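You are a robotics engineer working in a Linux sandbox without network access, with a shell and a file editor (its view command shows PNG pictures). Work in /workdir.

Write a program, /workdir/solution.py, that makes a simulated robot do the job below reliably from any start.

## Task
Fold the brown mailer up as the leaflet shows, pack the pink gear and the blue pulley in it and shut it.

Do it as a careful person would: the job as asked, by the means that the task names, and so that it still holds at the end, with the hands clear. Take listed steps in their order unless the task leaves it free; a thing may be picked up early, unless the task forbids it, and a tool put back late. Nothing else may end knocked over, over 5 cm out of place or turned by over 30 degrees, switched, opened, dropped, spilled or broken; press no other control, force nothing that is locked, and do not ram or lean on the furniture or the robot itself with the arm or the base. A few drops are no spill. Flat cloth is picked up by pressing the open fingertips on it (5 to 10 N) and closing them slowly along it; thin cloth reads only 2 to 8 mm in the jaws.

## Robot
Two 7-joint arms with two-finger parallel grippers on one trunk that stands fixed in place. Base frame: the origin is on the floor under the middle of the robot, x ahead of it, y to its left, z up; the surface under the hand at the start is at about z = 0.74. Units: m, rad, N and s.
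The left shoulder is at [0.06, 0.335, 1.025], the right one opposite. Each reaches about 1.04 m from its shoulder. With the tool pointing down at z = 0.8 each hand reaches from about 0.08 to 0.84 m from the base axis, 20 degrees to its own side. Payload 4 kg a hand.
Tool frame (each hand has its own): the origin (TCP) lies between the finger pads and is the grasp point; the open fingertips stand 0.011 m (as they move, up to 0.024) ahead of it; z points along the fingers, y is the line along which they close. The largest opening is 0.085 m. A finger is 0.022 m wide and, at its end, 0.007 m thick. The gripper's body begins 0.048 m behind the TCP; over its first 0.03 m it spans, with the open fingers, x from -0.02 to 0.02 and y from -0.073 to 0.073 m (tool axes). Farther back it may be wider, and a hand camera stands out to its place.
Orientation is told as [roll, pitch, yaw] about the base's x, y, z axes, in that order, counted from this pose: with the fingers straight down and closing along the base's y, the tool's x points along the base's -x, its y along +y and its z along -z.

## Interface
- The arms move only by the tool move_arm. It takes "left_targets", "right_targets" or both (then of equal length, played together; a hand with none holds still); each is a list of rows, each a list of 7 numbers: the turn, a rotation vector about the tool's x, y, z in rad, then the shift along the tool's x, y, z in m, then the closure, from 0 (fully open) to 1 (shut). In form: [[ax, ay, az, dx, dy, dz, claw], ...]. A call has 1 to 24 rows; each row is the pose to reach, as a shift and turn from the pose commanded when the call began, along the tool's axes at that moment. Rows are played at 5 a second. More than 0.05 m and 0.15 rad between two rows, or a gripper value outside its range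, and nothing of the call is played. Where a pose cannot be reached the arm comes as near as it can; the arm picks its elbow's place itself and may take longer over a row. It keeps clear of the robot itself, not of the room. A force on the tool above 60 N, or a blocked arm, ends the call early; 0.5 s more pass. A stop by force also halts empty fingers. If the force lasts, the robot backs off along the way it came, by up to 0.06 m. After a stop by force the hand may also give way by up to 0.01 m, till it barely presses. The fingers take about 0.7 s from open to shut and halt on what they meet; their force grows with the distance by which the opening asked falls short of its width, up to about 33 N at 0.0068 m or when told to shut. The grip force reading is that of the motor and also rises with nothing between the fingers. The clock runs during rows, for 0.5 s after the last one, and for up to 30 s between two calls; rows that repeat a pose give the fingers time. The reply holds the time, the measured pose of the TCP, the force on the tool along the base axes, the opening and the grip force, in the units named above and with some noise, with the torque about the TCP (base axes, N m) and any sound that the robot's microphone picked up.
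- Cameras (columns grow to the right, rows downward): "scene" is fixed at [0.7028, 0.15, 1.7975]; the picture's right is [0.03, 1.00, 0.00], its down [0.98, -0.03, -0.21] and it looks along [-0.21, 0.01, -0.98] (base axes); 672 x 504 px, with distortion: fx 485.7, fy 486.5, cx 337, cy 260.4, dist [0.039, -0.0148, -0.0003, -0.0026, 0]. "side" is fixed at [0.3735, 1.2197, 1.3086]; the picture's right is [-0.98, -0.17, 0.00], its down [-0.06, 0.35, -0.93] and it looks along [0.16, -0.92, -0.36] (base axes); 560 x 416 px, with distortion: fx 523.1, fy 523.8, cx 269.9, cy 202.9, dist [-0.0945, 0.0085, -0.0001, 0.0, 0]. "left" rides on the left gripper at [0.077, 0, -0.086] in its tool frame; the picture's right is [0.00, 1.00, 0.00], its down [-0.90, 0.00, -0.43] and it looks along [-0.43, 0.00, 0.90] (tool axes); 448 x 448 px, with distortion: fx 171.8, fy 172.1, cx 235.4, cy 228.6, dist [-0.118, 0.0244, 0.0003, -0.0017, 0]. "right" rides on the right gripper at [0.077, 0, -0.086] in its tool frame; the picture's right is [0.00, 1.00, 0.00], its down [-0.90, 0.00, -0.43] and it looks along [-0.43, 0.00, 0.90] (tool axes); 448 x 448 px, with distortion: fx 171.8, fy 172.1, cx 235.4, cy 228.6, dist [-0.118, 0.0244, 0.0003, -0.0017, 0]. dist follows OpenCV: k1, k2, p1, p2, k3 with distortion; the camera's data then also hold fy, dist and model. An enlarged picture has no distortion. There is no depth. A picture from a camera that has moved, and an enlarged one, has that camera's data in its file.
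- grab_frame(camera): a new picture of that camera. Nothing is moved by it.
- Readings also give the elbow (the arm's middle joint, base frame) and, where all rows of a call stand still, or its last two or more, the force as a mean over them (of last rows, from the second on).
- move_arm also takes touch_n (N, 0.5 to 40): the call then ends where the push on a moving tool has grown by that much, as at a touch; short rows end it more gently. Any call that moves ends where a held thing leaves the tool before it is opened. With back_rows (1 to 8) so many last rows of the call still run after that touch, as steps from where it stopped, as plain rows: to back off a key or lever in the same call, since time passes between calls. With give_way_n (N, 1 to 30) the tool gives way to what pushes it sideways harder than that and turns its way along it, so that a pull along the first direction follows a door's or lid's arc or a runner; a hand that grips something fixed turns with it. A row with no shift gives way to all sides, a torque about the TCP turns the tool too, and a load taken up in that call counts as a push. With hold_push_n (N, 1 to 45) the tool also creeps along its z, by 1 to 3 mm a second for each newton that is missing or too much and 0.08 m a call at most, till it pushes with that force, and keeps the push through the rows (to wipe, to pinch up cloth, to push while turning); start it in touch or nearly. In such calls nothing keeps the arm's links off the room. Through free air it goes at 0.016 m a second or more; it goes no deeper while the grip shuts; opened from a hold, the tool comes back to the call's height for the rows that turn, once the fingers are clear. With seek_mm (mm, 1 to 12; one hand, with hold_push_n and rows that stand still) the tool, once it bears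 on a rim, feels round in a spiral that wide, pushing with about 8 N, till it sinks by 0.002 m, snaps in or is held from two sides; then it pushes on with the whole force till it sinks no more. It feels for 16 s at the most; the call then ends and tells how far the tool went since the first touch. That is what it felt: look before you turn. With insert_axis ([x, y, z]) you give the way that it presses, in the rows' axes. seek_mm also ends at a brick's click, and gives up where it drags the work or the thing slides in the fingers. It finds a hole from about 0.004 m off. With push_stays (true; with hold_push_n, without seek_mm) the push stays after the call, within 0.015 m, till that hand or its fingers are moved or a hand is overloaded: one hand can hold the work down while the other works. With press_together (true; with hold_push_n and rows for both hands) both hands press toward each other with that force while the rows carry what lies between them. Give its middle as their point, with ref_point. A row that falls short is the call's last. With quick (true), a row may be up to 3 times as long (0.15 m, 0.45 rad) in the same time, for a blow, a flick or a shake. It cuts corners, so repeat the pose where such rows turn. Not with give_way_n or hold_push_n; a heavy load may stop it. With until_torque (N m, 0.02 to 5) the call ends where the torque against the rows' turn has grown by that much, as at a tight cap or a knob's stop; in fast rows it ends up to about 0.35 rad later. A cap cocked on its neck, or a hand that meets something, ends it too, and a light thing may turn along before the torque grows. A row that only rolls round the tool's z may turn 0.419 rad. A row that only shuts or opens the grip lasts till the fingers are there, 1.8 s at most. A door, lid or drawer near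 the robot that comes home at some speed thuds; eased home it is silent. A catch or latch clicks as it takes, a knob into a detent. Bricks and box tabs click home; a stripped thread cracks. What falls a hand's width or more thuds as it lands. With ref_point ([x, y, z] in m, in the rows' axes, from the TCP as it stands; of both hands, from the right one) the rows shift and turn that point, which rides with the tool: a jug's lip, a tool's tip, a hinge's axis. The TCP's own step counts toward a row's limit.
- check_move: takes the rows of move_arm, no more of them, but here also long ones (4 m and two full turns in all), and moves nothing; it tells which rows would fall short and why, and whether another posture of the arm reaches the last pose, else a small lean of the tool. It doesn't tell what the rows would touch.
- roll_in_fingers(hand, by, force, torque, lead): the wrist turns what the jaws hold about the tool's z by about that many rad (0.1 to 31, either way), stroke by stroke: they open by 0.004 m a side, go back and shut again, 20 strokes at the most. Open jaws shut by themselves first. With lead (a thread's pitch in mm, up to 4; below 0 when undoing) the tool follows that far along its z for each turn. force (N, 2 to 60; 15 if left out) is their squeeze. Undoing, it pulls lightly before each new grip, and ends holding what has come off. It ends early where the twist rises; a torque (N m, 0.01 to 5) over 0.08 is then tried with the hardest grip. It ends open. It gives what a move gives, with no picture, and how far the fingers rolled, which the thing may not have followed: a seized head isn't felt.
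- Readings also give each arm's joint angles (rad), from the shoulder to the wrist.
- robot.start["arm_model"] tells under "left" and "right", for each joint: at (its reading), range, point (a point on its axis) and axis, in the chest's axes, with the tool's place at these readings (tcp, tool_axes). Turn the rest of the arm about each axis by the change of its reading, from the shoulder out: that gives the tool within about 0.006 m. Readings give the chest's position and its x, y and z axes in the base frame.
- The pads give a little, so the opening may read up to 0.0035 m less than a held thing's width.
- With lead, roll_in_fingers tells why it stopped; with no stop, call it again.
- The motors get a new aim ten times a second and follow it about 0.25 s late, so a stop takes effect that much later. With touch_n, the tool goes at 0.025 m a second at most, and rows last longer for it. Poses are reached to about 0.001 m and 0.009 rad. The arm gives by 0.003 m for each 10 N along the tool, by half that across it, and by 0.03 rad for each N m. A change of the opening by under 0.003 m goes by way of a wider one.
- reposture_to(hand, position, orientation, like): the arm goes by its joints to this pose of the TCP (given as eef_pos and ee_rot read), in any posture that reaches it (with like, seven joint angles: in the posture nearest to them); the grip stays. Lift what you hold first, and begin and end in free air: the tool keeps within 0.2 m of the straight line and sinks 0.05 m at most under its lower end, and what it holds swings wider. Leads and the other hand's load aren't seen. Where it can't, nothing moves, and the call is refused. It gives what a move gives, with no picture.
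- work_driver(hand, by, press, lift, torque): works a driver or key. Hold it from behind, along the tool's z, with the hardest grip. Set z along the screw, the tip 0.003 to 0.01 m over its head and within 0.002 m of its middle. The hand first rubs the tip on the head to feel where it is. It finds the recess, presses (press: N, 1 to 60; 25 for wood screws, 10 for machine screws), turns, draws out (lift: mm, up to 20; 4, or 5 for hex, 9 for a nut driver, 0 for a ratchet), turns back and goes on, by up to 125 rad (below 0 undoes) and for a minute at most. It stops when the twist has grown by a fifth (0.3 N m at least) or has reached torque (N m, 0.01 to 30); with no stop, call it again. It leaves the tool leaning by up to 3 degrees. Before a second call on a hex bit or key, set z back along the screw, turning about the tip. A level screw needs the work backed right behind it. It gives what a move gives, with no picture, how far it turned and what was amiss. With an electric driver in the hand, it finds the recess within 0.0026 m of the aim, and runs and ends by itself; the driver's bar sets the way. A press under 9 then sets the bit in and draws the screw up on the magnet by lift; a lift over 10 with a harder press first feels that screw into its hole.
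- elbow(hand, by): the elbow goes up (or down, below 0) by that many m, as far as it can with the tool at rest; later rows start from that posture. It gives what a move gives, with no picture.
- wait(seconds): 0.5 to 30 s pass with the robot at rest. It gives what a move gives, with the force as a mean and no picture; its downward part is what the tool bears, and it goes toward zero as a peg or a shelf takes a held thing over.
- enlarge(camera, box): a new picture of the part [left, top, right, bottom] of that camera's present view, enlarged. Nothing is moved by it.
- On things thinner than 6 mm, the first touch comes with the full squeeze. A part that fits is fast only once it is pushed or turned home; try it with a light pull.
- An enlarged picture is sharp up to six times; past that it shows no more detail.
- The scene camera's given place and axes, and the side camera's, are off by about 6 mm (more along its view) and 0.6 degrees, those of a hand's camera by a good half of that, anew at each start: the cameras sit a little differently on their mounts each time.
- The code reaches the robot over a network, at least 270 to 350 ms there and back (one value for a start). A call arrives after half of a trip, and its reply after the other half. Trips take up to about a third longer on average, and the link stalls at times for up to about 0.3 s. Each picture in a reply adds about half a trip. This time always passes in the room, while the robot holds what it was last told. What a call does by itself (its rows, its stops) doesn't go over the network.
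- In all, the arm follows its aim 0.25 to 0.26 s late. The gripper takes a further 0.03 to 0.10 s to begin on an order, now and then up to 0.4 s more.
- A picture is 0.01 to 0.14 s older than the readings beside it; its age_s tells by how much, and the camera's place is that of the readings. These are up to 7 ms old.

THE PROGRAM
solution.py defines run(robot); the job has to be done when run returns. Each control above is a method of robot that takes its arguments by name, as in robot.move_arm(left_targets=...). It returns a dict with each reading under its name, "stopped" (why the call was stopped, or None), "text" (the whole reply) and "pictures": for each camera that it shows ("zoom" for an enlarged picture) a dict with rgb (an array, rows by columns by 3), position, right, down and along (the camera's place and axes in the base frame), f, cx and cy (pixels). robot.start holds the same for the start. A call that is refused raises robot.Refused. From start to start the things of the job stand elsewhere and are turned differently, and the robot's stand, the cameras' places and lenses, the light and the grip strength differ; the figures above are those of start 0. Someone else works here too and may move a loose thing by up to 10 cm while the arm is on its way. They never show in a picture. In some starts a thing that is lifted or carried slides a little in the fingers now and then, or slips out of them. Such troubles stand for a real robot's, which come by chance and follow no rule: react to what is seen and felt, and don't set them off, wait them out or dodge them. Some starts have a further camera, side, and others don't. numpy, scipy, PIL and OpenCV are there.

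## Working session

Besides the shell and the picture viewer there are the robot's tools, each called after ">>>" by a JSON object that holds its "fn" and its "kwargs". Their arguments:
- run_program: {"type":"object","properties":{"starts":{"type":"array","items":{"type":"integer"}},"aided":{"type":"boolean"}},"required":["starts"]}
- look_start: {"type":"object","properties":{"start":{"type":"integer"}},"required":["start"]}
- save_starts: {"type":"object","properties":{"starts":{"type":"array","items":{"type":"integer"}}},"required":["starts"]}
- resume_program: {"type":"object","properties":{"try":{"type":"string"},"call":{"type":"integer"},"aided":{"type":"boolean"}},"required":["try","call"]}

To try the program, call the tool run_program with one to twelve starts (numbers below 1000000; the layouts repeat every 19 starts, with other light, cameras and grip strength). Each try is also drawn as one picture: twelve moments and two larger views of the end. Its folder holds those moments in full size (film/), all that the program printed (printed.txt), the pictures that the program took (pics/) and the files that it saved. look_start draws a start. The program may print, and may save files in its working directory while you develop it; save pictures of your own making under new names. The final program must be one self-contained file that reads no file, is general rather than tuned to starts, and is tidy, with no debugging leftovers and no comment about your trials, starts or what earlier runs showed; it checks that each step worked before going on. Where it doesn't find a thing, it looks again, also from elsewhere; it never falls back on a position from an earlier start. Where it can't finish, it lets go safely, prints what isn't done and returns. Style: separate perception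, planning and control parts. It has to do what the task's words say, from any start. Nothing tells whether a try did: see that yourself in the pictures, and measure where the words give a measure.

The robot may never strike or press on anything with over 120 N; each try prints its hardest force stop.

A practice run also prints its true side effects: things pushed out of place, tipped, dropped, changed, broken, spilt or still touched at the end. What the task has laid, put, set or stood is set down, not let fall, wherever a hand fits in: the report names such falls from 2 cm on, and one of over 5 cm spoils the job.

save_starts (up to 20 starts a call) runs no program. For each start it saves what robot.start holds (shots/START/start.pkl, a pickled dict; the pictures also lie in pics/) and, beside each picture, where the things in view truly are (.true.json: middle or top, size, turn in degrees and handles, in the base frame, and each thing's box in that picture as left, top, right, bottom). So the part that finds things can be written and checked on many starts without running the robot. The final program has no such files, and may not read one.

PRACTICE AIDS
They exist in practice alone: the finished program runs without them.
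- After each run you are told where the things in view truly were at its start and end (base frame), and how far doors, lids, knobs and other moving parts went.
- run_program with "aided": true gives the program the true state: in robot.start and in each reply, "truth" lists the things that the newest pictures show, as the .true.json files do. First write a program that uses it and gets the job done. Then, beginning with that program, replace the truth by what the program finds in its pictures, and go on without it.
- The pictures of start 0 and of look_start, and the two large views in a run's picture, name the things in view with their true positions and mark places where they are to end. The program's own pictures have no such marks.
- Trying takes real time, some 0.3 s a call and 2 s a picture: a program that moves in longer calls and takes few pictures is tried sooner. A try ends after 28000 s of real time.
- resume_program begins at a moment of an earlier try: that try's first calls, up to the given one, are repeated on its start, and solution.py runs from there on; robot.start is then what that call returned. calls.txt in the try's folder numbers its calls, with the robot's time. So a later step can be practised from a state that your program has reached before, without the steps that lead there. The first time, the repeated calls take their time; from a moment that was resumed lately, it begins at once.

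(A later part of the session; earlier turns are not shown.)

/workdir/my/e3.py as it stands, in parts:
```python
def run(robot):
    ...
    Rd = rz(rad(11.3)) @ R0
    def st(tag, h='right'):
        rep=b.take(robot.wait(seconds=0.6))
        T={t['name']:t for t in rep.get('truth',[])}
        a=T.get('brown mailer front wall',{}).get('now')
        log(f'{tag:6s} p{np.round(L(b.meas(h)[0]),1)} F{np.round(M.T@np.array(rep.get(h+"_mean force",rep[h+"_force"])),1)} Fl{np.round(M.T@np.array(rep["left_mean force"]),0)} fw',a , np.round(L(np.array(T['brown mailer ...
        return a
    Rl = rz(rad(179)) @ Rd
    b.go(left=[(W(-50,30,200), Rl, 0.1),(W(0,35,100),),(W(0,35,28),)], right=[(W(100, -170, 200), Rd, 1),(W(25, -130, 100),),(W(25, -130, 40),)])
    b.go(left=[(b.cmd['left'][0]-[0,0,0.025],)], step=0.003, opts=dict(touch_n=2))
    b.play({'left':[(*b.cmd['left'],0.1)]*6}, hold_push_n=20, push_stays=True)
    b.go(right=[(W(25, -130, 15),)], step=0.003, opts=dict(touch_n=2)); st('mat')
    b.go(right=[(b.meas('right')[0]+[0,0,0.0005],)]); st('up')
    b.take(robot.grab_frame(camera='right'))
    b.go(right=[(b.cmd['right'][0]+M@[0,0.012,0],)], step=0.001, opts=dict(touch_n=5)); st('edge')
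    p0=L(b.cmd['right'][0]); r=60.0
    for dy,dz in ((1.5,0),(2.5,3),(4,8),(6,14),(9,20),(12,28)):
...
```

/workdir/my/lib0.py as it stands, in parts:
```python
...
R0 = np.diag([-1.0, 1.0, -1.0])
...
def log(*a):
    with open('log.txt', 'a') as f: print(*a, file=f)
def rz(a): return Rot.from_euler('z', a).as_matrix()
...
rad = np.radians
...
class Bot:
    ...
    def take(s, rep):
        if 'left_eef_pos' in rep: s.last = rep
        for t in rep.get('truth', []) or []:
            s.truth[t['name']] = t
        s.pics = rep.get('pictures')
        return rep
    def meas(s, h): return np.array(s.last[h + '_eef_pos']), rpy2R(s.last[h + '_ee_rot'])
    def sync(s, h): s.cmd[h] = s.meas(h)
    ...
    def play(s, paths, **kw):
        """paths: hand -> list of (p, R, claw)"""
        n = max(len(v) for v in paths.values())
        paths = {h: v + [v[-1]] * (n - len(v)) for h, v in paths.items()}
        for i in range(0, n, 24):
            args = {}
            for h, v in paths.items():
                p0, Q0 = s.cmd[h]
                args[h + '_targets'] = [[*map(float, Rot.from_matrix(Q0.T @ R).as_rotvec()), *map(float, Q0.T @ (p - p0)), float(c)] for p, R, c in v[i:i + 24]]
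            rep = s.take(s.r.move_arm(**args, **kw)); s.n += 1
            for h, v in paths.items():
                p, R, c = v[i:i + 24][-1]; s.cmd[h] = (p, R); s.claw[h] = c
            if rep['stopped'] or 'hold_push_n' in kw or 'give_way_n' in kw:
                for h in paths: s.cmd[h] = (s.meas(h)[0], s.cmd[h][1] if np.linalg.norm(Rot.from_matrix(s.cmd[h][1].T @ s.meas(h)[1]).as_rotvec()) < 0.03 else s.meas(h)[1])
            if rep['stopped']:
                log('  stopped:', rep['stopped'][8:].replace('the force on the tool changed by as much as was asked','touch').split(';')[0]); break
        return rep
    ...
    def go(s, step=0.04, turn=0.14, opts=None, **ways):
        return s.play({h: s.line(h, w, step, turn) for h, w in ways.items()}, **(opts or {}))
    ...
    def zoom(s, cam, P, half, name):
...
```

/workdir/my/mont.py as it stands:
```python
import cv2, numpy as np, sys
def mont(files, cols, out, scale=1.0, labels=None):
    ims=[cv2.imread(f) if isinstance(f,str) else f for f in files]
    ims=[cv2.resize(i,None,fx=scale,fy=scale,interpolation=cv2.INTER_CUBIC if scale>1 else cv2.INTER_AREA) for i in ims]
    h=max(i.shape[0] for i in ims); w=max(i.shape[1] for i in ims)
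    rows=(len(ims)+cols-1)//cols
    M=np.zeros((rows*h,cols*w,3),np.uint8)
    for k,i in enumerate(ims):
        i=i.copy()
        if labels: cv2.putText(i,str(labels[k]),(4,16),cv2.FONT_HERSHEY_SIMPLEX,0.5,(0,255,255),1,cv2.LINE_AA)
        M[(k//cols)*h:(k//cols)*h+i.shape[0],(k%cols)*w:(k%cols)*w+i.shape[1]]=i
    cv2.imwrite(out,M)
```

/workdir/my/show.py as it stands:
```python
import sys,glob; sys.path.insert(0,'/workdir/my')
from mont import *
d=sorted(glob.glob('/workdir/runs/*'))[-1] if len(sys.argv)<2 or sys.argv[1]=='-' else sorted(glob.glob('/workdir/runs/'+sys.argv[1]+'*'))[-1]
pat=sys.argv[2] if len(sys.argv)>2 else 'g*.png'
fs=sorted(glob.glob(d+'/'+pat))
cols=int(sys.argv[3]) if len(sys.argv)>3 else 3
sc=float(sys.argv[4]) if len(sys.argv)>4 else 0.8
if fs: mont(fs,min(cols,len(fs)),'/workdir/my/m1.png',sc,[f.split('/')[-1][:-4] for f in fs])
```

>>> {"fn": "run_program", "kwargs": {"starts": [1], "aided": true}}

```text
start 1: the program ran to its end; ended at 41 s after 26 calls; force stops 0; side effects: none; picture: runs/007_start1/film.png
truly, at the start (base frame, m): brown mailer middle [0.442, -0.028, 0.741], turned -79.0 degrees; pink gear middle [0.668, 0.164, 0.748], turned -8.0 degrees; brown mailer inside top [0.446, -0.027, 0.743], turned -79.0 degrees; blue pulley middle [0.696, -0.239, 0.748], turned 82.0 degrees; brown mailer left back ear middle [0.5, 0.094, 0.741], turned to 0.0 degrees (shut 90.0, open 0.0); brown mailer left lid wing middle [0.581, 0.102, 0.741], turned to 0.0 degrees (shut 90.0, open 0.0); brown mailer left wall top middle [0.412, 0.122, 0.741], turned to -0.0 degrees (shut 90.0, open 0.0); brown mailer left inner wall middle [0.405, 0.154, 0.741], turned to -0.0 degrees (shut 90.0, open 0.0);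 brown mailer left outer wall middle [0.418, 0.089, 0.741], turned to -0.0 degrees (shut 90.0, open 0.0); brown mailer back wall middle [0.522, -0.011, 0.741], turned to -0.0 degrees (shut 90.0, open 0.0); brown mailer lid middle [0.601, 0.005, 0.741], turned to -0.0 degrees (shut 90.0, open 0.0); heat sink middle [0.48, 0.335, 0.746], turned -93.0 degrees; brown mailer right inner wall middle [0.479, -0.21, 0.741], turned to -0.0 degrees (shut 90.0, open 0.0); brown mailer right wall top middle [0.472, -0.177, 0.741], turned to -0.0 degrees (shut 90.0, open 0.0); brown mailer left front ear middle [0.342, 0.062, 0.741], turned to -0.0 degrees (shut 90.0, open 0.0); heat sink middle [0.42, 0.335, 0.746], turned -85.0 degrees
truly, at the end (base frame, m): brown mailer middle [0.442, -0.028, 0.741], turned -79.0 degrees; pink gear middle [0.668, 0.164, 0.748], turned -8.0 degrees; brown mailer inside top [0.446, -0.027, 0.743], turned -79.0 degrees; blue pulley middle [0.696, -0.239, 0.748], turned 82.0 degrees; brown mailer front wall middle [0.362, -0.044, 0.741], turned to 0.0 degrees (shut 90.0, open 0.0); brown mailer left back ear middle [0.5, 0.094, 0.741], turned to 0.0 degrees (shut 90.0, open 0.0); brown mailer right front ear middle [0.384, -0.149, 0.741], turned to -0.0 degrees (shut 90.0, open 0.0); brown mailer left outer wall middle [0.418, 0.089, 0.741], turned to -0.0 degrees (shut 90.0, open 0.0); brown mailer left lid wing middle [0.581, 0.102, 0.741], turned to 0.0 degrees (shut 90.0, open 0.0); brown mailer left wall top middle [0.412, 0.122, 0.741], turned to -0.0 degrees (shut 90.0, open 0.0); brown mailer back wall middle [0.522, -0.011, 0.741], turned to -0.0 degrees (shut 90.0, open 0.0); brown mailer left inner wall middle [0.405, 0.154, 0.741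], turned to -0.0 degrees (shut 90.0, open 0.0); brown mailer left front ear middle [0.342, 0.062, 0.741], turned to -0.0 degrees (shut 90.0, open 0.0); brown mailer right outer wall middle [0.465, -0.144, 0.741], turned to -0.0 degrees (shut 90.0, open 0.0); brown mailer lid middle [0.601, 0.005, 0.741], turned to -0.0 degrees (shut 90.0, open 0.0); brown mailer right wall top middle [0.472, -0.177, 0.741], turned to -0.0 degrees (shut 90.0, open 0.0)
truly, parts that move: brown mailer left back ear turns from 90 (shut) to 0 (open) degrees: 0 at the start, 0 to 0 on the way, 0 at the end; brown mailer left lid wing turns from 90 (shut) to 0 (open) degrees: 0 at the start, 0 to 0 on the way, 0 at the end; brown mailer left wall top turns from 90 (shut) to 0 (open) degrees: -0 at the start, -0 to -0 on the way, -0 at the end; brown mailer left inner wall turns from 90 (shut) to 0 (open) degrees: -0 at the start, -0 to -0 on the way, -0 at the end; brown mailer left outer wall turns from 90 (shut) to 0 (open) degrees: -0 at the start, -0 to -0 on the way, -0 at the end; brown mailer back wall turns from 90 (shut) to 0 (open) degrees: -0 at the start, -0 to -0 on the way, -0 at the end; brown mailer lid turns from 90 (shut) to 0 (open) degrees: -0 at the start, -0 to -0 on the way, -0 at the end; brown mailer right inner wall turns from 90 (shut) to 0 (open) degrees: -0 at the start, -0 to -0 on the way, -0 at the end
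```

```bash
cd /workdir; cut -c1-150 $(ls -d runs/* | tail -1)/log.txt; python3 my/show.py
```

```text
mat    p[  25.1 -130.1   43.8] F[ 0.3  0.1 -0.1] Fl[ 0. -0.  0.] fw 0.0 [0. 0. 1.] 0
up     p[  26.6 -131.4   75. ] F[ 0.1 -0.1 -0. ] Fl[-0.  0.  0.] fw 0.0 [0. 0. 1.] 0
edge   p[  26.3 -118.1   74.7] F[-0.1 -0.1  0.1] Fl[0. 0. 0.] fw 0.0 [0. 0. 1.] 0
a0     p[  25.8 -116.4   73.7] F[ 0.1  0.1 -0.4] Fl[-0. -0.  0.] fw 0.0 [0. 0. 1.] 0
a3     p[  25.2 -115.2   77.4] F[ 0.  -0.2  0.2] Fl[-0.  0. -0.] fw 0.0 [0. 0. 1.] 0
a8     p[  25.  -114.6   82.1] F[0.1 0.  0.1] Fl[-0. -0.  0.] fw 0.0 [0. 0. 1.] 0
a14    p[  24.8 -111.3   88.4] F[ 0.1  0.  -0.1] Fl[-0.  0.  0.] fw 0.0 [0. 0. 1.] 0
a20    p[  25.  -109.4   94. ] F[0.1 0.2 0.1] Fl[ 0.  0. -0.] fw 0.0 [0. 0. 1.] 0
a28    p[  26.  -106.3  101.7] F[-0.2  0.1  0.2] Fl[ 0. -0.  0.] fw 0.0 [0. 0. 1.] 0
x      p[  26.1 -106.3  101.7] F[ 0.1 -0.1  0.1] Fl[-0. -0. -0.] fw 0.0 [0. 0. 1.] 0
```

View /workdir/my/m1.png

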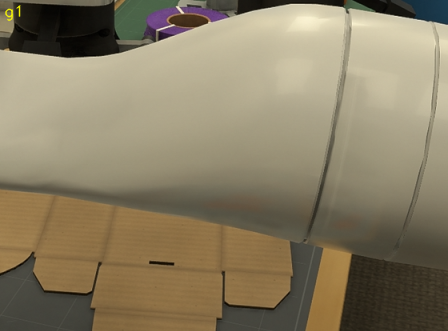

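```bash
cd /workdir; d=$(ls -d runs/* | tail -1); head -8 $d/calls.txt; python3 my/show.py - 'film/0[0-5]*.png' 3 0.6
```

```text
1 3.1 s move_arm
2 4.2 s move_arm
3 6.8 s move_arm
4 8.9 s move_arm
5 11.5 s move_arm
6 12.9 s wait
7 14.0 s move_arm
8 15.4 s wait
```

View /workdir/my/m1.png

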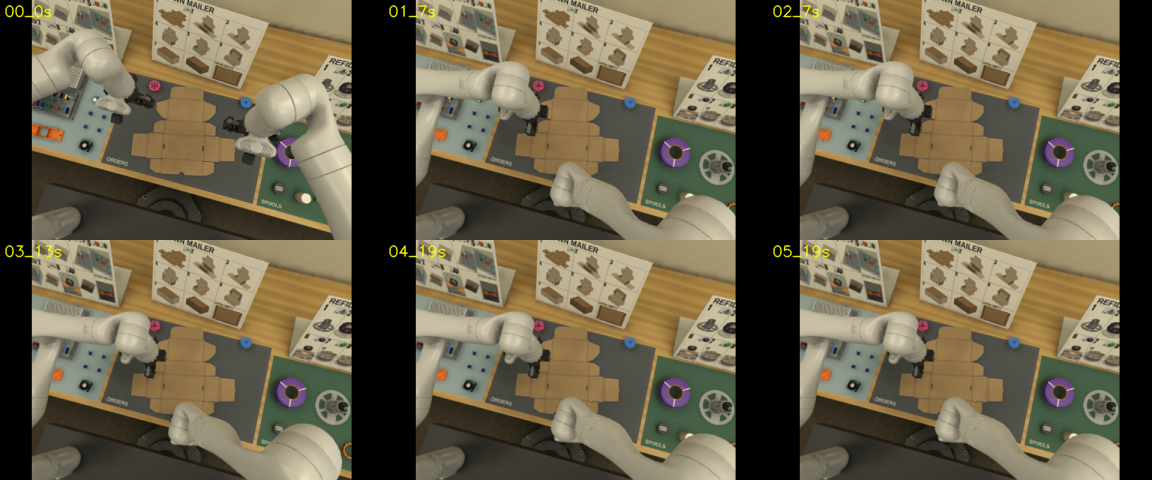

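```bash
cd /workdir; python3 - <<'E'
s=open('my/lib0.py').read()
s=s.replace("""            if rep['stopped'] or 'hold""","""            extra=[l for l in rep['text'].split('\\n') if not l.startswith(('time_s','left_','right_','chest','left joints','right joints','stopped','stops so'))]
            if extra: log('  note:', ' / '.join(extra)[:250])
            if rep['stopped'] or 'hold""")
open('my/lib0.py','w').write(s)
s=open('my/e3.py').read()
s=s.replace("left=[(W(-50,30,200), Rl, 0.1),","left=[(W(-100,30,220), rz(1.5)@Rd, 0.1),(W(-50,30,200), Rl, 0.1),")
open('my/e3.py','w').write(s)
E
cat my/lib0.py my/e3.py > solution.py
```

```text
(no output)
```

>>> {"fn": "run_program", "kwargs": {"starts": [1], "aided": true}}

```text
start 1: the program ran to its end; ended at 44 s after 26 calls; force stops 0; side effects: mailer is still touched; picture: runs/008_start1/film.png
truly, at the start (base frame, m): brown mailer middle [0.442, -0.028, 0.741], turned -79.0 degrees; pink gear middle [0.668, 0.164, 0.748], turned -8.0 degrees; brown mailer inside top [0.446, -0.027, 0.743], turned -79.0 degrees; blue pulley middle [0.696, -0.239, 0.748], turned 82.0 degrees; brown mailer left back ear middle [0.5, 0.094, 0.741], turned to 0.0 degrees (shut 90.0, open 0.0); brown mailer left lid wing middle [0.581, 0.102, 0.741], turned to 0.0 degrees (shut 90.0, open 0.0); brown mailer left wall top middle [0.412, 0.122, 0.741], turned to -0.0 degrees (shut 90.0, open 0.0); brown mailer left inner wall middle [0.405, 0.154, 0.741], turned to -0.0 degrees (shut 90.0, open 0.0); brown mailer left outer wall middle [0.418, 0.089, 0.741], turned to -0.0 degrees (shut 90.0, open 0.0); brown mailer back wall middle [0.522, -0.011, 0.741], turned to -0.0 degrees (shut 90.0, open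 0.0); brown mailer lid middle [0.601, 0.005, 0.741], turned to -0.0 degrees (shut 90.0, open 0.0); heat sink middle [0.48, 0.335, 0.746], turned -93.0 degrees; brown mailer right inner wall middle [0.479, -0.21, 0.741], turned to -0.0 degrees (shut 90.0, open 0.0); brown mailer right wall top middle [0.472, -0.177, 0.741], turned to -0.0 degrees (shut 90.0, open 0.0); brown mailer left front ear middle [0.342, 0.062, 0.741], turned to -0.0 degrees (shut 90.0, open 0.0); heat sink middle [0.42, 0.335, 0.746], turned -85.0 degrees
truly, at the end (base frame, m): brown mailer middle [0.446, -0.029, 0.741], turned -78.0 degrees; pink gear middle [0.668, 0.164, 0.748], turned -8.0 degrees; brown mailer inside top [0.449, -0.028, 0.743], turned -78.0 degrees; blue pulley middle [0.696, -0.239, 0.748], turned 82.0 degrees; brown mailer back wall middle [0.526, -0.012, 0.742], turned to 0.1 degrees (shut 90.0, open 0.0); brown mailer front wall middle [0.366, -0.045, 0.742], turned to 0.2 degrees (shut 90.0, open 0.0); brown mailer right front ear middle [0.389, -0.15, 0.742], turned to -0.0 degrees (shut 90.0, open 0.0); brown mailer right back ear middle [0.546, -0.117, 0.742], turned to 0.1 degrees (shut 90.0, open 0.0); brown mailer left back ear middle [0.502, 0.093, 0.742], turned to 0.0 degrees (shut 90.0, open 0.0); brown mailer right outer wall middle [0.47, -0.145, 0.742], turned to 0.2 degrees (shut 90.0, open 0.0); brown mailer left outer wall middle [0.421, 0.088, 0.742], turned to 0.4 degrees (shut 90.0, open 0.0); brown mailer lid middle [0.605, 0.005, 0.742], turned to -0.1 degrees (shut 90.0, open 0.0); brown mailer left front ear middle [0.345, 0.06, 0.742], turned to 0.0 degrees (shut 90.0, open 0.0); brown mailer right wall top middle [0.477, -0.178, 0.742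], turned to -0.0 degrees (shut 90.0, open 0.0); brown mailer left wall top middle [0.414, 0.121, 0.742], turned to -0.0 degrees (shut 90.0, open 0.0); brown mailer right lid wing middle [0.625, -0.093, 0.742], turned to 0.0 degrees (shut 90.0, open 0.0)
truly, parts that move: brown mailer left back ear turns from 90 (shut) to 0 (open) degrees: 0 at the start, 0 to 0 on the way, 0 at the end; brown mailer left lid wing turns from 90 (shut) to 0 (open) degrees: 0 at the start, 0 to 0 on the way, 0 at the end; brown mailer left wall top turns from 90 (shut) to 0 (open) degrees: -0 at the start, -0 to -0 on the way, -0 at the end; brown mailer left inner wall turns from 90 (shut) to 0 (open) degrees: -0 at the start, -0 to -0 on the way, -0 at the end; brown mailer left outer wall turns from 90 (shut) to 0 (open) degrees: -0 at the start, -0 to 0.4 on the way, 0.4 at the end; brown mailer back wall turns from 90 (shut) to 0 (open) degrees: -0 at the start, -0 to 0.1 on the way, 0.1 at the end; brown mailer lid turns from 90 (shut) to 0 (open) degrees: -0 at the start, -0.1 to -0 on the way, -0.1 at the end; brown mailer right inner wall turns from 90 (shut) to 0 (open) degrees: -0 at the start, -0 to -0 on the way, -0 at the end
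```

```bash
cd /workdir; cut -c1-250 $(ls -d runs/* | tail -1)/log.txt; python3 my/show.py
```

```text
  stopped: in row 6 (left hand): touch
  stopped: in row 8 (right hand): touch
mat    p[  24.8 -130.5   24. ] F[ 0.1 -0.   0.2] Fl[-4. -4. 20.] fw -0.0 [0. 0. 1.] 0
up     p[  25.6 -130.7   25. ] F[-0.  -0.   0.3] Fl[-4. -4. 21.] fw -0.0 [0. 0. 1.] 0
  stopped: in row 12 (right hand): touch
edge   p[  24.8 -122.2   25.3] F[0.2 0.2 0. ] Fl[-3. -3. 20.] fw -0.0 [0. 1. 1.] 0
a0     p[  24.8 -121.7   25.4] F[ 0.4 -2.  -0. ] Fl[-3. -3. 20.] fw -0.0 [0. 1. 1.] 0
a3     p[  24.8 -121.5   27.4] F[ 1.1 -3.8 -0.6] Fl[-3. -3. 20.] fw 2.0 [0. 2. 1.] 0
a8     p[  24.8 -120.7   32. ] F[ 1.  -5.1 -1.4] Fl[-3. -2. 20.] fw 6.1 [0. 2. 1.] 0
a14    p[  24.1 -115.4   39. ] F[ 0.  -0.  -0.1] Fl[-2. -0. 19.] fw 0.2 [2. 4. 1.] 0
a20    p[  24.7 -113.1   44.7] F[-0.  -0.1 -0.1] Fl[-3. -1. 19.] fw 0.2 [2. 4. 1.] 0
a28    p[  25.4 -111.2   52.4] F[0.2 0.1 0.2] Fl[-3. -0. 19.] fw 0.2 [2. 4. 1.] 0
x      p[  25.4 -111.2   52.5] F[0.3 0.1 0.1] Fl[-3. -1. 19.] fw 0.2 [2. 4. 1.] 0
```

View /workdir/my/m1.png

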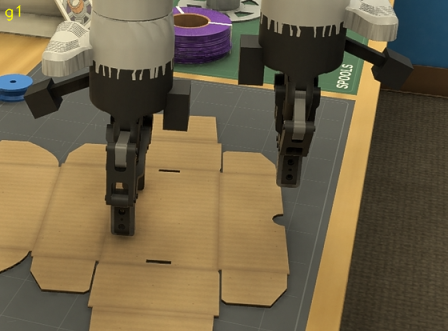

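```bash
cd /workdir; head -8 runs/008_start1/calls.txt | tr '\n' ';'; cat > my/e3.py <<'E'
def run(robot):
    b = Bot(robot); b.claw['left']=0.1
    c = np.array([0.442,-0.028,0.74]); M = rz(rad(-78.7))
    W = lambda x, y, z: c + M @ np.array([x, y, z]) / 1000
    L = lambda p: M.T @ (p - c) * 1000
    Rd = rz(rad(11.3)) @ R0
    def st(tag, h='right'):
        rep=b.take(robot.wait(seconds=0.6))
        T={t['name']:t for t in rep.get('truth',[])}
        a=T.get('brown mailer front wall',{}).get('now')
        log(f'{tag:6s} p{np.round(L(b.meas(h)[0]),1)} F{np.round(M.T@np.array(rep.get(h+"_mean force",rep[h+"_force"])),1)} Fl{np.round(M.T@np.array(rep["left_mean force"]),0)} fw',a , np.round(L(np.array(T['brown mailer']['centre']))),T.get('brown mailer',{}).get('tilt'))
        return a
    b.take(robot.grab_frame(camera='right'))
    st('start')
    b.go(right=[(b.cmd['right'][0]+M@[0,0.012,0],)], step=0.001, opts=dict(touch_n=4)); st('edge')
    ax=[float(v) for v in b.cmd['right'][1].T@M@[0,1,0]]
    rep=b.play({'right':[(*b.cmd['right'],1)]*4}, hold_push_n=6, insert_axis=ax); st('push')
    for k in range(4):
        b.go(right=[(b.cmd['right'][0]+[0,0,0.008],)], step=0.002, opts=dict(hold_push_n=6, insert_axis=ax)); a=st(f'up{k}')
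        if a>25: break
    b.zoom('side', W(0,-50,60), 0.2, 'g1')
    b.take(robot.grab_frame(camera='right'))
    a=st('x')
    if not a or a<5: return
    Rr=Rot.from_rotvec(M@[rad(30),0,0]).as_matrix()@Rd
    b.go(right=[(b.cmd['right'][0]+M@[0,-0.03,0],)],step=0.005); st('release')
E
cat my/lib0.py my/e3.py > solution.py
```

```text
1 5.5 s move_arm;2 7.5 s move_arm;3 9.5 s move_arm;4 11.6 s move_arm;5 14.0 s move_arm;6 15.4 s wait;7 16.5 s move_arm;8 17.9 s wait;
```

>>> {"fn": "resume_program", "kwargs": {"try": "008_start1", "call": 7, "aided": true}}

```text
start 1: the program ran to its end; ended at 43 s after 18 calls; force stops 0; side effects: mailer is still touched; picture: runs/009_start1/film.png
truly, at the start (base frame, m): brown mailer middle [0.442, -0.028, 0.741], turned -79.0 degrees; pink gear middle [0.668, 0.164, 0.748], turned -8.0 degrees; brown mailer inside top [0.446, -0.027, 0.743], turned -79.0 degrees; blue pulley middle [0.696, -0.239, 0.748], turned 82.0 degrees; brown mailer left back ear middle [0.5, 0.094, 0.741], turned to 0.0 degrees (shut 90.0, open 0.0); brown mailer left lid wing middle [0.581, 0.102, 0.741], turned to 0.0 degrees (shut 90.0, open 0.0); brown mailer left wall top middle [0.412, 0.122, 0.741], turned to -0.0 degrees (shut 90.0, open 0.0); brown mailer left inner wall middle [0.405, 0.154, 0.741], turned to -0.0 degrees (shut 90.0, open 0.0); brown mailer left outer wall middle [0.418, 0.089, 0.741], turned to -0.0 degrees (shut 90.0, open 0.0); brown mailer back wall middle [0.522, -0.011, 0.741], turned to -0.0 degrees (shut 90.0, open 0.0); brown mailer lid middle [0.601, 0.005, 0.741], turned to -0.0 degrees (shut 90.0, open 0.0); heat sink middle [0.48, 0.335, 0.746], turned -93.0 degrees; brown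 mailer right inner wall middle [0.479, -0.21, 0.741], turned to -0.0 degrees (shut 90.0, open 0.0); brown mailer right wall top middle [0.472, -0.177, 0.741], turned to -0.0 degrees (shut 90.0, open 0.0); brown mailer left front ear middle [0.342, 0.062, 0.741], turned to -0.0 degrees (shut 90.0, open 0.0); heat sink middle [0.42, 0.335, 0.746], turned -85.0 degrees
truly, at the end (base frame, m): brown mailer middle [0.444, -0.028, 0.741], turned -78.0 degrees; pink gear middle [0.668, 0.164, 0.748], turned -8.0 degrees; brown mailer inside top [0.448, -0.028, 0.743], turned -78.0 degrees; blue pulley middle [0.696, -0.239, 0.748], turned 82.0 degrees; brown mailer back wall middle [0.525, -0.012, 0.741], turned to 0.0 degrees (shut 90.0, open 0.0); brown mailer front wall middle [0.364, -0.045, 0.742], turned to -0.0 degrees (shut 90.0, open 0.0); brown mailer right front ear middle [0.387, -0.15, 0.742], turned to -0.0 degrees (shut 90.0, open 0.0); brown mailer right back ear middle [0.545, -0.117, 0.742], turned to 0.0 degrees (shut 90.0, open 0.0); brown mailer left back ear middle [0.501, 0.093, 0.742], turned to 0.0 degrees (shut 90.0, open 0.0); brown mailer right outer wall middle [0.468, -0.145, 0.742], turned to 0.0 degrees (shut 90.0, open 0.0); brown mailer left outer wall middle [0.42, 0.088, 0.742], turned to 0.0 degrees (shut 90.0, open 0.0); brown mailer lid middle [0.603, 0.005, 0.742], turned to -0.0 degrees (shut 90.0, open 0.0); brown mailer left front ear middle [0.344, 0.06, 0.741], turned to 0.0 degrees (shut 90.0, open 0.0); brown mailer right wall top middle [0.475, -0.178, 0.742], turned to -0.0 degrees (shut 90.0, open 0.0); brown mailer left wall top middle [0.413, 0.121, 0.742], turned to -0.0 degrees (shut 90.0, open 0.0); brown mailer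 right lid wing middle [0.624, -0.093, 0.742], turned to -0.0 degrees (shut 90.0, open 0.0)
truly, parts that move: brown mailer left back ear turns from 90 (shut) to 0 (open) degrees: 0 at the start, 0 to 0 on the way, 0 at the end; brown mailer left lid wing turns from 90 (shut) to 0 (open) degrees: 0 at the start, 0 to 0 on the way, 0 at the end; brown mailer left wall top turns from 90 (shut) to 0 (open) degrees: -0 at the start, -0 to -0 on the way, -0 at the end; brown mailer left inner wall turns from 90 (shut) to 0 (open) degrees: -0 at the start, -0 to -0 on the way, -0 at the end; brown mailer left outer wall turns from 90 (shut) to 0 (open) degrees: -0 at the start, -0 to -0 on the way, 0 at the end; brown mailer back wall turns from 90 (shut) to 0 (open) degrees: -0 at the start, -0 to -0 on the way, 0 at the end; brown mailer lid turns from 90 (shut) to 0 (open) degrees: -0 at the start, -0 to -0 on the way, -0 at the end; brown mailer right inner wall turns from 90 (shut) to 0 (open) degrees: -0 at the start, -0 to -0 on the way, -0 at the end
```

```bash
cd /workdir; cut -c1-250 $(ls -d runs/* | tail -1)/log.txt; python3 my/show.py
```

```text
start  p[  25.5 -130.7   25.1] F[ 0.1 -0.3  0.1] Fl[-4. -4. 20.] fw -0.0 [0. 0. 1.] 0
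  stopped: in row 12 (right hand): touch
edge   p[  24.5 -123.2   25.1] F[-0.2  0.2  0.1] Fl[-3. -4. 20.] fw -0.0 [0. 1. 1.] 0
push   p[  24.9 -121.7   24.9] F[ 1.  -6.   1.8] Fl[-3. -3. 20.] fw -0.0 [0. 1. 1.] 0
up0    p[  25.7 -120.5   31.9] F[ 0.4 -5.1 -1.1] Fl[-3. -2. 20.] fw 6.1 [0. 2. 1.] 0
up1    p[  24.5 -116.1   40.5] F[ 0.1  0.1 -0.1] Fl[-3. -2. 20.] fw -0.0 [0. 2. 1.] 0
up2    p[  24.8 -103.2   49.3] F[-0.  -0.  -0.1] Fl[-3. -2. 19.] fw -0.0 [0. 2. 1.] 0
up3    p[ 24.9 -90.9  56.9] F[-0.   0.1  0.1] Fl[-3. -2. 20.] fw -0.0 [0. 2. 1.] 0
x      p[ 24.9 -90.9  56.9] F[0.  0.1 0.2] Fl[-3. -2. 20.] fw -0.0 [0. 2. 1.] 0
```

```bash
cd /workdir; python3 - <<'E'
s=open('my/e3.py').read()
i=s.index("    st('start')")
s=s[:i]+'''    b.play({'left':[(*b.cmd['left'],0.1)]*6}, hold_push_n=35, push_stays=True)
    b.go(right=[(b.cmd['right'][0]+M@[0,0.005,0],)], step=0.001, opts=dict(hold_push_n=2)); st('start')
    ax=[float(v) for v in b.cmd['right'][1].T@M@[0,1,0]]
    N=12
    rep=b.play({'right':[(*b.cmd['right'],1)]*6}, hold_push_n=N, insert_axis=ax); st('push')
    b.zoom('side', W(25,-115,10), 0.04, 'g0')
    for k in range(12):
        b.go(right=[(b.cmd['right'][0]+[0,0,0.003],)], step=0.002, opts=dict(hold_push_n=N, insert_axis=ax)); a=st(f'up{k}')
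        if k in (2,4): b.zoom('side', W(25,-115,10), 0.04, f'g{k}')
        if a>25 or (k>1 and a<1): break
    b.zoom('side', W(0,-50,60), 0.2, 'g9')
'''
open('my/e3.py','w').write(s)
E
cat my/lib0.py my/e3.py > solution.py
```

```text
(no output)
```

>>> {"fn": "resume_program", "kwargs": {"try": "008_start1", "call": 7, "aided": true}}

```text
start 1: the program ran to its end; ended at 57 s after 34 calls; force stops 0; side effects: mailer is still touched; mailer front is still touched; picture: runs/010_start1/film.png
truly, at the start (base frame, m): brown mailer middle [0.442, -0.028, 0.741], turned -79.0 degrees; pink gear middle [0.668, 0.164, 0.748], turned -8.0 degrees; brown mailer inside top [0.446, -0.027, 0.743], turned -79.0 degrees; blue pulley middle [0.696, -0.239, 0.748], turned 82.0 degrees; brown mailer left back ear middle [0.5, 0.094, 0.741], turned to 0.0 degrees (shut 90.0, open 0.0); brown mailer left lid wing middle [0.581, 0.102, 0.741], turned to 0.0 degrees (shut 90.0, open 0.0); brown mailer left wall top middle [0.412, 0.122, 0.741], turned to -0.0 degrees (shut 90.0, open 0.0); brown mailer left inner wall middle [0.405, 0.154, 0.741], turned to -0.0 degrees (shut 90.0, open 0.0); brown mailer left outer wall middle [0.418, 0.089, 0.741], turned to -0.0 degrees (shut 90.0, open 0.0); brown mailer back wall middle [0.522, -0.011, 0.741], turned to -0.0 degrees (shut 90.0, open 0.0); brown mailer lid middle [0.601, 0.005, 0.741], turned to -0.0 degrees (shut 90.0, open 0.0); heat sink middle [0.48, 0.335, 0.746], turned -93.0 degrees; brown mailer right inner wall middle [0.479, -0.21, 0.741], turned to -0.0 degrees (shut 90.0, open 0.0); brown mailer right wall top middle [0.472, -0.177, 0.741], turned to -0.0 degrees (shut 90.0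, open 0.0); brown mailer left front ear middle [0.342, 0.062, 0.741], turned to -0.0 degrees (shut 90.0, open 0.0); heat sink middle [0.42, 0.335, 0.746], turned -85.0 degrees
truly, at the end (base frame, m): brown mailer middle [0.448, -0.029, 0.741], turned -78.0 degrees; pink gear middle [0.668, 0.164, 0.748], turned -8.0 degrees; brown mailer inside top [0.452, -0.028, 0.743], turned -78.0 degrees; blue pulley middle [0.696, -0.239, 0.748], turned 82.0 degrees; brown mailer back wall middle [0.529, -0.012, 0.741], turned to 0.0 degrees (shut 90.0, open 0.0); brown mailer front wall middle [0.371, -0.045, 0.755], turned to 25.8 degrees (shut 90.0, open 0.0); brown mailer right front ear middle [0.395, -0.15, 0.754], turned to -0.0 degrees (shut 90.0, open 0.0); brown mailer right back ear middle [0.549, -0.117, 0.742], turned to 0.0 degrees (shut 90.0, open 0.0); brown mailer left back ear middle [0.505, 0.093, 0.742], turned to 0.1 degrees (shut 90.0, open 0.0); brown mailer right outer wall middle [0.473, -0.145, 0.742], turned to 0.0 degrees (shut 90.0, open 0.0); brown mailer left outer wall middle [0.424, 0.088, 0.742], turned to 0.1 degrees (shut 90.0, open 0.0); brown mailer lid middle [0.607, 0.005, 0.742], turned to -0.0 degrees (shut 90.0, open 0.0); brown mailer left front ear middle [0.35, 0.06, 0.754], turned to 0.0 degrees (shut 90.0, open 0.0); brown mailer right wall top middle [0.48, -0.178, 0.742], turned to -0.0 degrees (shut 90.0, open 0.0); brown mailer left wall top middle [0.417, 0.121, 0.742], turned to -0.0 degrees (shut 90.0, open 0.0); brown mailer right lid wing middle [0.628, -0.092, 0.742], turned to -0.0 degrees (shut 90.0, open 0.0)
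truly, parts that move: brown mailer left back ear turns from 90 (shut) to 0 (open) degrees: 0 at the start, 0 to 0.1 on the way, 0.1 at the end; brown mailer left lid wing turns from 90 (shut) to 0 (open) degrees: 0 at the start, 0 to 0 on the way, 0 at the end; brown mailer left wall top turns from 90 (shut) to 0 (open) degrees: -0 at the start, -0 to -0 on the way, -0 at the end; brown mailer left inner wall turns from 90 (shut) to 0 (open) degrees: -0 at the start, -0 to -0 on the way, -0 at the end; brown mailer left outer wall turns from 90 (shut) to 0 (open) degrees: -0 at the start, -0 to 0.1 on the way, 0.1 at the end; brown mailer back wall turns from 90 (shut) to 0 (open) degrees: -0 at the start, -0 to 0.1 on the way, 0 at the end; brown mailer lid turns from 90 (shut) to 0 (open) degrees: -0 at the start, -0 to -0 on the way, -0 at the end; brown mailer right inner wall turns from 90 (shut) to 0 (open) degrees: -0 at the start, -0 to -0 on the way, -0 at the end
```

```bash
cd /workdir; cut -c1-250 $(ls -d runs/* | tail -1)/log.txt; python3 my/show.py - 'g*' 4 0.7
```

```text
start  p[  25.3 -125.4   23.9] F[ 0.2 -0.8  2.7] Fl[-6. -7. 35.] fw -0.0 [0. 1. 1.] 0
push   p[  25.8 -121.3   24. ] F[  0.5 -11.4   6.3] Fl[-6. -6. 35.] fw -0.0 [0. 2. 1.] 0
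up0    p[  26.3 -119.9   24.3] F[ 1.1 -9.1 -0.2] Fl[-5. -4. 34.] fw 0.4 [2. 3. 1.] 0
up1    p[  26.8 -118.9   26.6] F[  1.5 -10.1  -0.5] Fl[-5. -3. 34.] fw 2.4 [2. 4. 1.] 0
up2    p[  27.  -118.2   29.7] F[  1.3 -11.1  -0.6] Fl[-5. -2. 34.] fw 5.3 [2. 4. 1.] 0
up3    p[  27.4 -117.1   32.6] F[  1.3 -10.8  -0.9] Fl[-5. -2. 34.] fw 8.0 [2. 5. 1.] 0
up4    p[  27.  -116.6   35.5] F[  2.1 -10.2  -1.4] Fl[-5. -1. 34.] fw 10.8 [2. 5. 1.] 0
up5    p[  27.1 -115.6   38. ] F[  1.2 -10.5  -1.5] Fl[-5. -1. 33.] fw 13.4 [2. 6. 1.] 0
up6    p[  27.3 -114.7   41.6] F[  2.7 -11.2  -0.7] Fl[-5. -0. 33.] fw 16.8 [2. 6. 1.] 0
up7    p[  27.1 -113.5   45.2] F[ 1.3 -9.3 -0.9] Fl[-5. -0. 33.] fw 20.2 [2. 6. 1.] 0
up8    p[  27.3 -112.2   47.8] F[  1.4 -10.8   0.2] Fl[-4. -0. 33.] fw 22.8 [2. 6. 1.] 0
up9    p[  26.8 -110.5   51.4] F[  1.9 -10.1   0.8] Fl[-4.  0. 33.] fw 25.8 [2. 6. 1.] 0
```

View /workdir/my/m1.png

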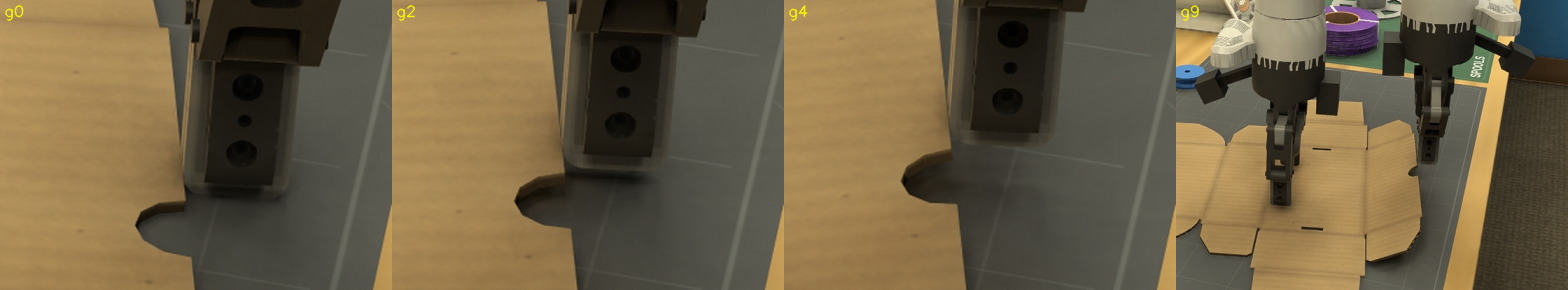

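```bash
cd /workdir; tail -2 runs/010_start1/calls.txt; python3 - <<'E'
s=open('my/e3.py').read()
i=s.index("    b.play({'left'")
s=s[:i].replace("[0.442,-0.028,0.74]); M = rz(rad(-78.7))","[0.448,-0.029,0.74]); M = rz(rad(-78.0))")+'''    st('start')
    p0=L(b.cmd['right'][0]); r=61
    b.go(right=[(W(p0[0],p0[1]+r*(np.cos(rad(25.8))-np.cos(rad(a))),p0[2]+r*(np.sin(rad(a))-np.sin(rad(25.8)))),) for a in (30,35,40,45)],step=0.003); st('45')
    b.go(right=[(b.cmd['right'][0]+M@[0,-0.05,0],)],step=0.01); st('rel')
    # left hand leans back, re-press
    b.go(left=[(b.meas('left')[0]+[0,0,0.01],)]); b.sync('left')
    b.go(left=[(W(0,75,50),rz(rad(191))@R0,1),(W(-10,35,45),Rot.from_rotvec(M@[rad(-30),0,0]).as_matrix()@rz(rad(191))@R0,1)])
    b.go(left=[(b.cmd['left'][0]-[0,0,0.03],)], step=0.003, opts=dict(touch_n=2))
    ax=[float(v) for v in b.cmd['left'][1].T@[0,0,-1]]
    b.play({'left':[(*b.cmd['left'],1)]*8}, hold_push_n=25, push_stays=True, insert_axis=ax)
    Rr=Rot.from_rotvec(M@[rad(30),0,0]).as_matrix()@Rd
    b.go(right=[(W(25,-135,45)-Rr[:,2]*0.024,Rr),(W(25,-135,15)-Rr[:,2]*0.024,Rr)])
    st('ready')
    for amax in (60,75,90,105,120,130):
        h=35 if amax<125 else 32
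        y=-51.5-9.5-2-h/np.tan(rad(amax))
        b.go(right=[(W(25,-110,15)-Rr[:,2]*0.024,Rr),(W(25,y,h-4)-Rr[:,2]*0.024,Rr)],step=0.008); st(f'to{amax}')
        b.go(right=[(W(25,-130,h-15)-Rr[:,2]*0.024,)],step=0.01); st(f' back')
    b.take(robot.wait(seconds=10)); st('10s')
    b.take(robot.wait(seconds=30)); st('40s')
    b.take(robot.wait(seconds=30)); st('70s')
    b.zoom('side', W(60,-50,30), 0.15, 'g2')
'''
open('my/e3.py','w').write(s)
E
cat my/lib0.py my/e3.py > solution.py
```

```text
40 56.1 s grab_frame
41 56.6 s enlarge
```

>>> {"fn": "resume_program", "kwargs": {"try": "010_start1", "call": 39, "aided": true}}

```text
start 1: the program ran to its end; ended at 203 s after 44 calls; force stops 0; side effects: mailer is still touched; mailer back is still touched; picture: runs/011_start1/film.png
truly, at the start (base frame, m): brown mailer middle [0.442, -0.028, 0.741], turned -79.0 degrees; pink gear middle [0.668, 0.164, 0.748], turned -8.0 degrees; brown mailer inside top [0.446, -0.027, 0.743], turned -79.0 degrees; blue pulley middle [0.696, -0.239, 0.748], turned 82.0 degrees; brown mailer left back ear middle [0.5, 0.094, 0.741], turned to 0.0 degrees (shut 90.0, open 0.0); brown mailer left lid wing middle [0.581, 0.102, 0.741], turned to 0.0 degrees (shut 90.0, open 0.0); brown mailer left wall top middle [0.412, 0.122, 0.741], turned to -0.0 degrees (shut 90.0, open 0.0); brown mailer left inner wall middle [0.405, 0.154, 0.741], turned to -0.0 degrees (shut 90.0, open 0.0); brown mailer left outer wall middle [0.418, 0.089, 0.741], turned to -0.0 degrees (shut 90.0, open 0.0); brown mailer back wall middle [0.522, -0.011, 0.741], turned to -0.0 degrees (shut 90.0, open 0.0); brown mailer lid middle [0.601, 0.005, 0.741], turned to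 -0.0 degrees (shut 90.0, open 0.0); heat sink middle [0.48, 0.335, 0.746], turned -93.0 degrees; brown mailer right inner wall middle [0.479, -0.21, 0.741], turned to -0.0 degrees (shut 90.0, open 0.0); brown mailer right wall top middle [0.472, -0.177, 0.741], turned to -0.0 degrees (shut 90.0, open 0.0); brown mailer left front ear middle [0.342, 0.062, 0.741], turned to -0.0 degrees (shut 90.0, open 0.0); heat sink middle [0.42, 0.335, 0.746], turned -85.0 degrees
truly, at the end (base frame, m): brown mailer middle [0.455, -0.031, 0.741], turned -78.0 degrees; pink gear middle [0.668, 0.164, 0.748], turned -8.0 degrees; brown mailer inside top [0.459, -0.03, 0.743], turned -78.0 degrees; blue pulley middle [0.696, -0.239, 0.748], turned 82.0 degrees; brown mailer back wall middle [0.536, -0.014, 0.741], turned to 0.0 degrees (shut 90.0, open 0.0); brown mailer front wall middle [0.376, -0.048, 0.747], turned to 10.4 degrees (shut 90.0, open 0.0); brown mailer left back ear middle [0.512, 0.091, 0.742], turned to 0.2 degrees (shut 90.0, open 0.0); brown mailer lid middle [0.614, 0.003, 0.742], turned to 0.5 degrees (shut 90.0, open 0.0); brown mailer right front ear middle [0.399, -0.153, 0.747], turned to -0.0 degrees (shut 90.0, open 0.0); brown mailer right back ear middle [0.556, -0.12, 0.742], turned to 0.1 degrees (shut 90.0, open 0.0); brown mailer left outer wall middle [0.43, 0.085, 0.742], turned to 0.1 degrees (shut 90.0, open 0.0); brown mailer right outer wall middle [0.48, -0.148, 0.742], turned to 0.0 degrees (shut 90.0, open 0.0); brown mailer left lid wing middle [0.593, 0.1, 0.742], turned to -0.0 degrees (shut 90.0, open 0.0); brown mailer left front ear middle [0.354, 0.057, 0.747], turned to -0.0 degrees (shut 90.0, open 0.0); brown mailer right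 lid wing middle [0.635, -0.095, 0.742], turned to -0.0 degrees (shut 90.0, open 0.0); brown mailer left wall top middle [0.423, 0.118, 0.742], turned to -0.0 degrees (shut 90.0, open 0.0)
truly, parts that move: brown mailer left back ear turns from 90 (shut) to 0 (open) degrees: 0 at the start, 0 to 0.2 on the way, 0.2 at the end; brown mailer left lid wing turns from 90 (shut) to 0 (open) degrees: 0 at the start, 0 to 0 on the way, -0 at the end; brown mailer left wall top turns from 90 (shut) to 0 (open) degrees: -0 at the start, -0 to -0 on the way, -0 at the end; brown mailer left inner wall turns from 90 (shut) to 0 (open) degrees: -0 at the start, -0 to -0 on the way, -0 at the end; brown mailer left outer wall turns from 90 (shut) to 0 (open) degrees: -0 at the start, -0 to 0.1 on the way, 0.1 at the end; brown mailer back wall turns from 90 (shut) to 0 (open) degrees: -0 at the start, -0 to 0.1 on the way, 0 at the end; brown mailer lid turns from 90 (shut) to 0 (open) degrees: -0 at the start, -0 to 0.7 on the way, 0.5 at the end; brown mailer right inner wall turns from 90 (shut) to 0 (open) degrees: -0 at the start, -0 to -0 on the way, -0 at the end
```

```bash
cd /workdir; cut -c1-250 $(ls -d runs/* | tail -1)/log.txt; python3 my/show.py - 'g*' 4 0.7
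```

```text
start  p[  23.4 -116.3   51.5] F[ 1.5 -9.5  0.7] Fl[-4.  0. 33.] fw 25.8 [0. 0. 1.] 0
45     p[ 21.9 -98.7  70.2] F[ 0.1 -0.3  0.2] Fl[-4.  0. 33.] fw 13.1 [0. 1. 1.] 0
rel    p[  21.8 -149.6   68.7] F[ 0.3  0.1 -0.1] Fl[-4.  0. 33.] fw 13.1 [0. 1. 1.] 0
  stopped: in row 3 (left hand): the held thing left the tool
  stopped: in row 2 (left hand): touch
ready  p[  24.9 -140.5   36.5] F[ 0.3 -0.1 -0. ] Fl[-7. -5. 24.] fw 13.1 [1. 5. 2.] 0
to60   p[ 23.6 -89.2  53.1] F[-0.2  0.3 -0. ] Fl[-7. -5. 24.] fw 11.5 [1. 5. 1.] 0
 back  p[  24.8 -135.7   42.6] F[-0.1  0.2  0.1] Fl[-6. -5. 24.] fw 11.5 [2. 5. 1.] 0
to75   p[ 23.6 -79.   53.8] F[-0.1  0.1  0. ] Fl[-6. -5. 24.] fw 11.4 [2. 5. 1.] 0
 back  p[  23.9 -136.6   41.2] F[ 0.  -0.3  0. ] Fl[-6. -5. 24.] fw 11.4 [2. 6. 1.] 0
to90   p[ 22.9 -70.4  53.9] F[0.1 0.  0.2] Fl[-6. -4. 24.] fw 10.3 [2. 6. 1.] 0
 back  p[  23.8 -135.4   41.2] F[-0.1 -0.1  0. ] Fl[-5. -4. 24.] fw 10.3 [2. 6. 1.] 0
to105  p[ 23.6 -60.3  53.6] F[0.2 0.2 0. ] Fl[-5. -4. 24.] fw 10.3 [2. 6. 1.] 0
 back  p[  23.1 -136.    42.1] F[-0.   0.   0.2] Fl[-5. -4. 24.] fw 10.3 [2. 6. 1.] 0
to120  p[ 23.7 -49.9  54.2] F[-0.   0.2  0.1] Fl[-5. -4. 24.] fw 10.3 [2. 6. 1.] 0
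 back  p[  24.1 -135.4   41.4] F[ 0.2 -0.1 -0. ] Fl[-4. -4. 24.] fw 10.3 [2. 6. 1.] 0
to130  p[ 24.7 -42.5  50.4] F[0.1 0.  0.2] Fl[-4. -4. 24.] fw 10.3 [2. 6. 1.] 0
 back  p[  24.5 -136.7   39.4] F[ 0.1 -0.  -0. ] Fl[-4. -4. 24.] fw 10.3 [2. 6. 1.] 0
10s    p[  24.5 -136.7   39.4] F[ 0.1 -0.1 -0.2] Fl[-4. -3. 24.] fw 10.3 [3. 6. 1.] 0
40s    p[  24.5 -136.7   39.4] F[0.2 0.2 0.2] Fl[-4. -3. 24.] fw 10.4 [3. 6. 1.] 0
70s    p[  24.5 -136.7   39.4] F[ 0.1 -0.1  0.1] Fl[-3. -3. 23.] fw 10.4 [3. 6. 1.] 0
```

```bash
cd /workdir; sed -n 40,50p runs/011_start1/calls.txt | tr '\n' ';'; python3 - <<'E'
s=open('my/e3.py').read()
i=s.index("    st('start')")
s=s[:i].replace("[0.448,-0.029,0.74]); M","[0.453,-0.029,0.74]); M").replace("; b.claw['left']=0.1","")+'''    st('start')
    R1=Rot.from_rotvec(M@[rad(10),0,0]).as_matrix()@Rd
    Rr=Rot.from_rotvec(M@[rad(35),0,0]).as_matrix()@Rd
    def T(y,z,R): return (W(25,y,z)-R@[-0.011,0,0.024],R)
    b.go(right=[T(-120,6,R1),T(-110,6,R1),T(-104,18,R1)],step=0.004); st('under')
    b.go(right=[T(-96,20,Rr)],step=0.004); st('tilt')
    for amax in (60,75,90,105,120,130):
        h=40*np.sin(rad(amax))
        y=-51.5-1.5-h/np.tan(rad(amax))
        b.go(right=[T(-51.5-1.5-40*np.cos(rad(a)),40*np.sin(rad(a)),Rr) for a in range(45,amax+1,15)]+[T(y,h,Rr)],step=0.008); st(f'to{amax}')
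        b.go(right=[T(-110,25,Rr)],step=0.01); st(f' back')
    b.take(robot.wait(seconds=10)); st('10s')
    b.take(robot.wait(seconds=30)); st('40s')
    b.take(robot.wait(seconds=30)); st('70s')
    b.zoom('side', W(60,-50,30), 0.15, 'g2')
'''
open('my/e3.py','w').write(s)
E
cat my/lib0.py my/e3.py > solution.py; for gl in osmesa egl; do MUJOCO_GL=$gl python3 -c "
import mujoco
m=mujoco.MjModel.from_xml_string('<mujoco><worldbody><geom size=\"1\"/></worldbody></mujoco>')
r=mujoco.Renderer(m,100,100); print('ok')" 2>&1 | tail -1; done; which gcc cc g++
```

```text
40 56.1 s grab_frame;41 57.7 s wait;42 60.1 s move_arm;43 61.5 s wait;44 63.4 s move_arm;45 64.8 s wait;46 65.8 s move_arm;47 67.3 s move_arm;48 68.5 s move_arm;49 70.9 s move_arm;50 74.4 s move_arm;AttributeError: 'NoneType' object has no attribute 'glGetError'
AttributeError: 'NoneType' object has no attribute 'eglQueryString'which: no gcc in (/usr/local/sbin:/usr/local/bin:/usr/sbin:/usr/bin:/sbin:/bin)
which: no cc in (/usr/local/sbin:/usr/local/bin:/usr/sbin:/usr/bin:/sbin:/bin)
which: no g++ in (/usr/local/sbin:/usr/local/bin:/usr/sbin:/usr/bin:/sbin:/bin)
```

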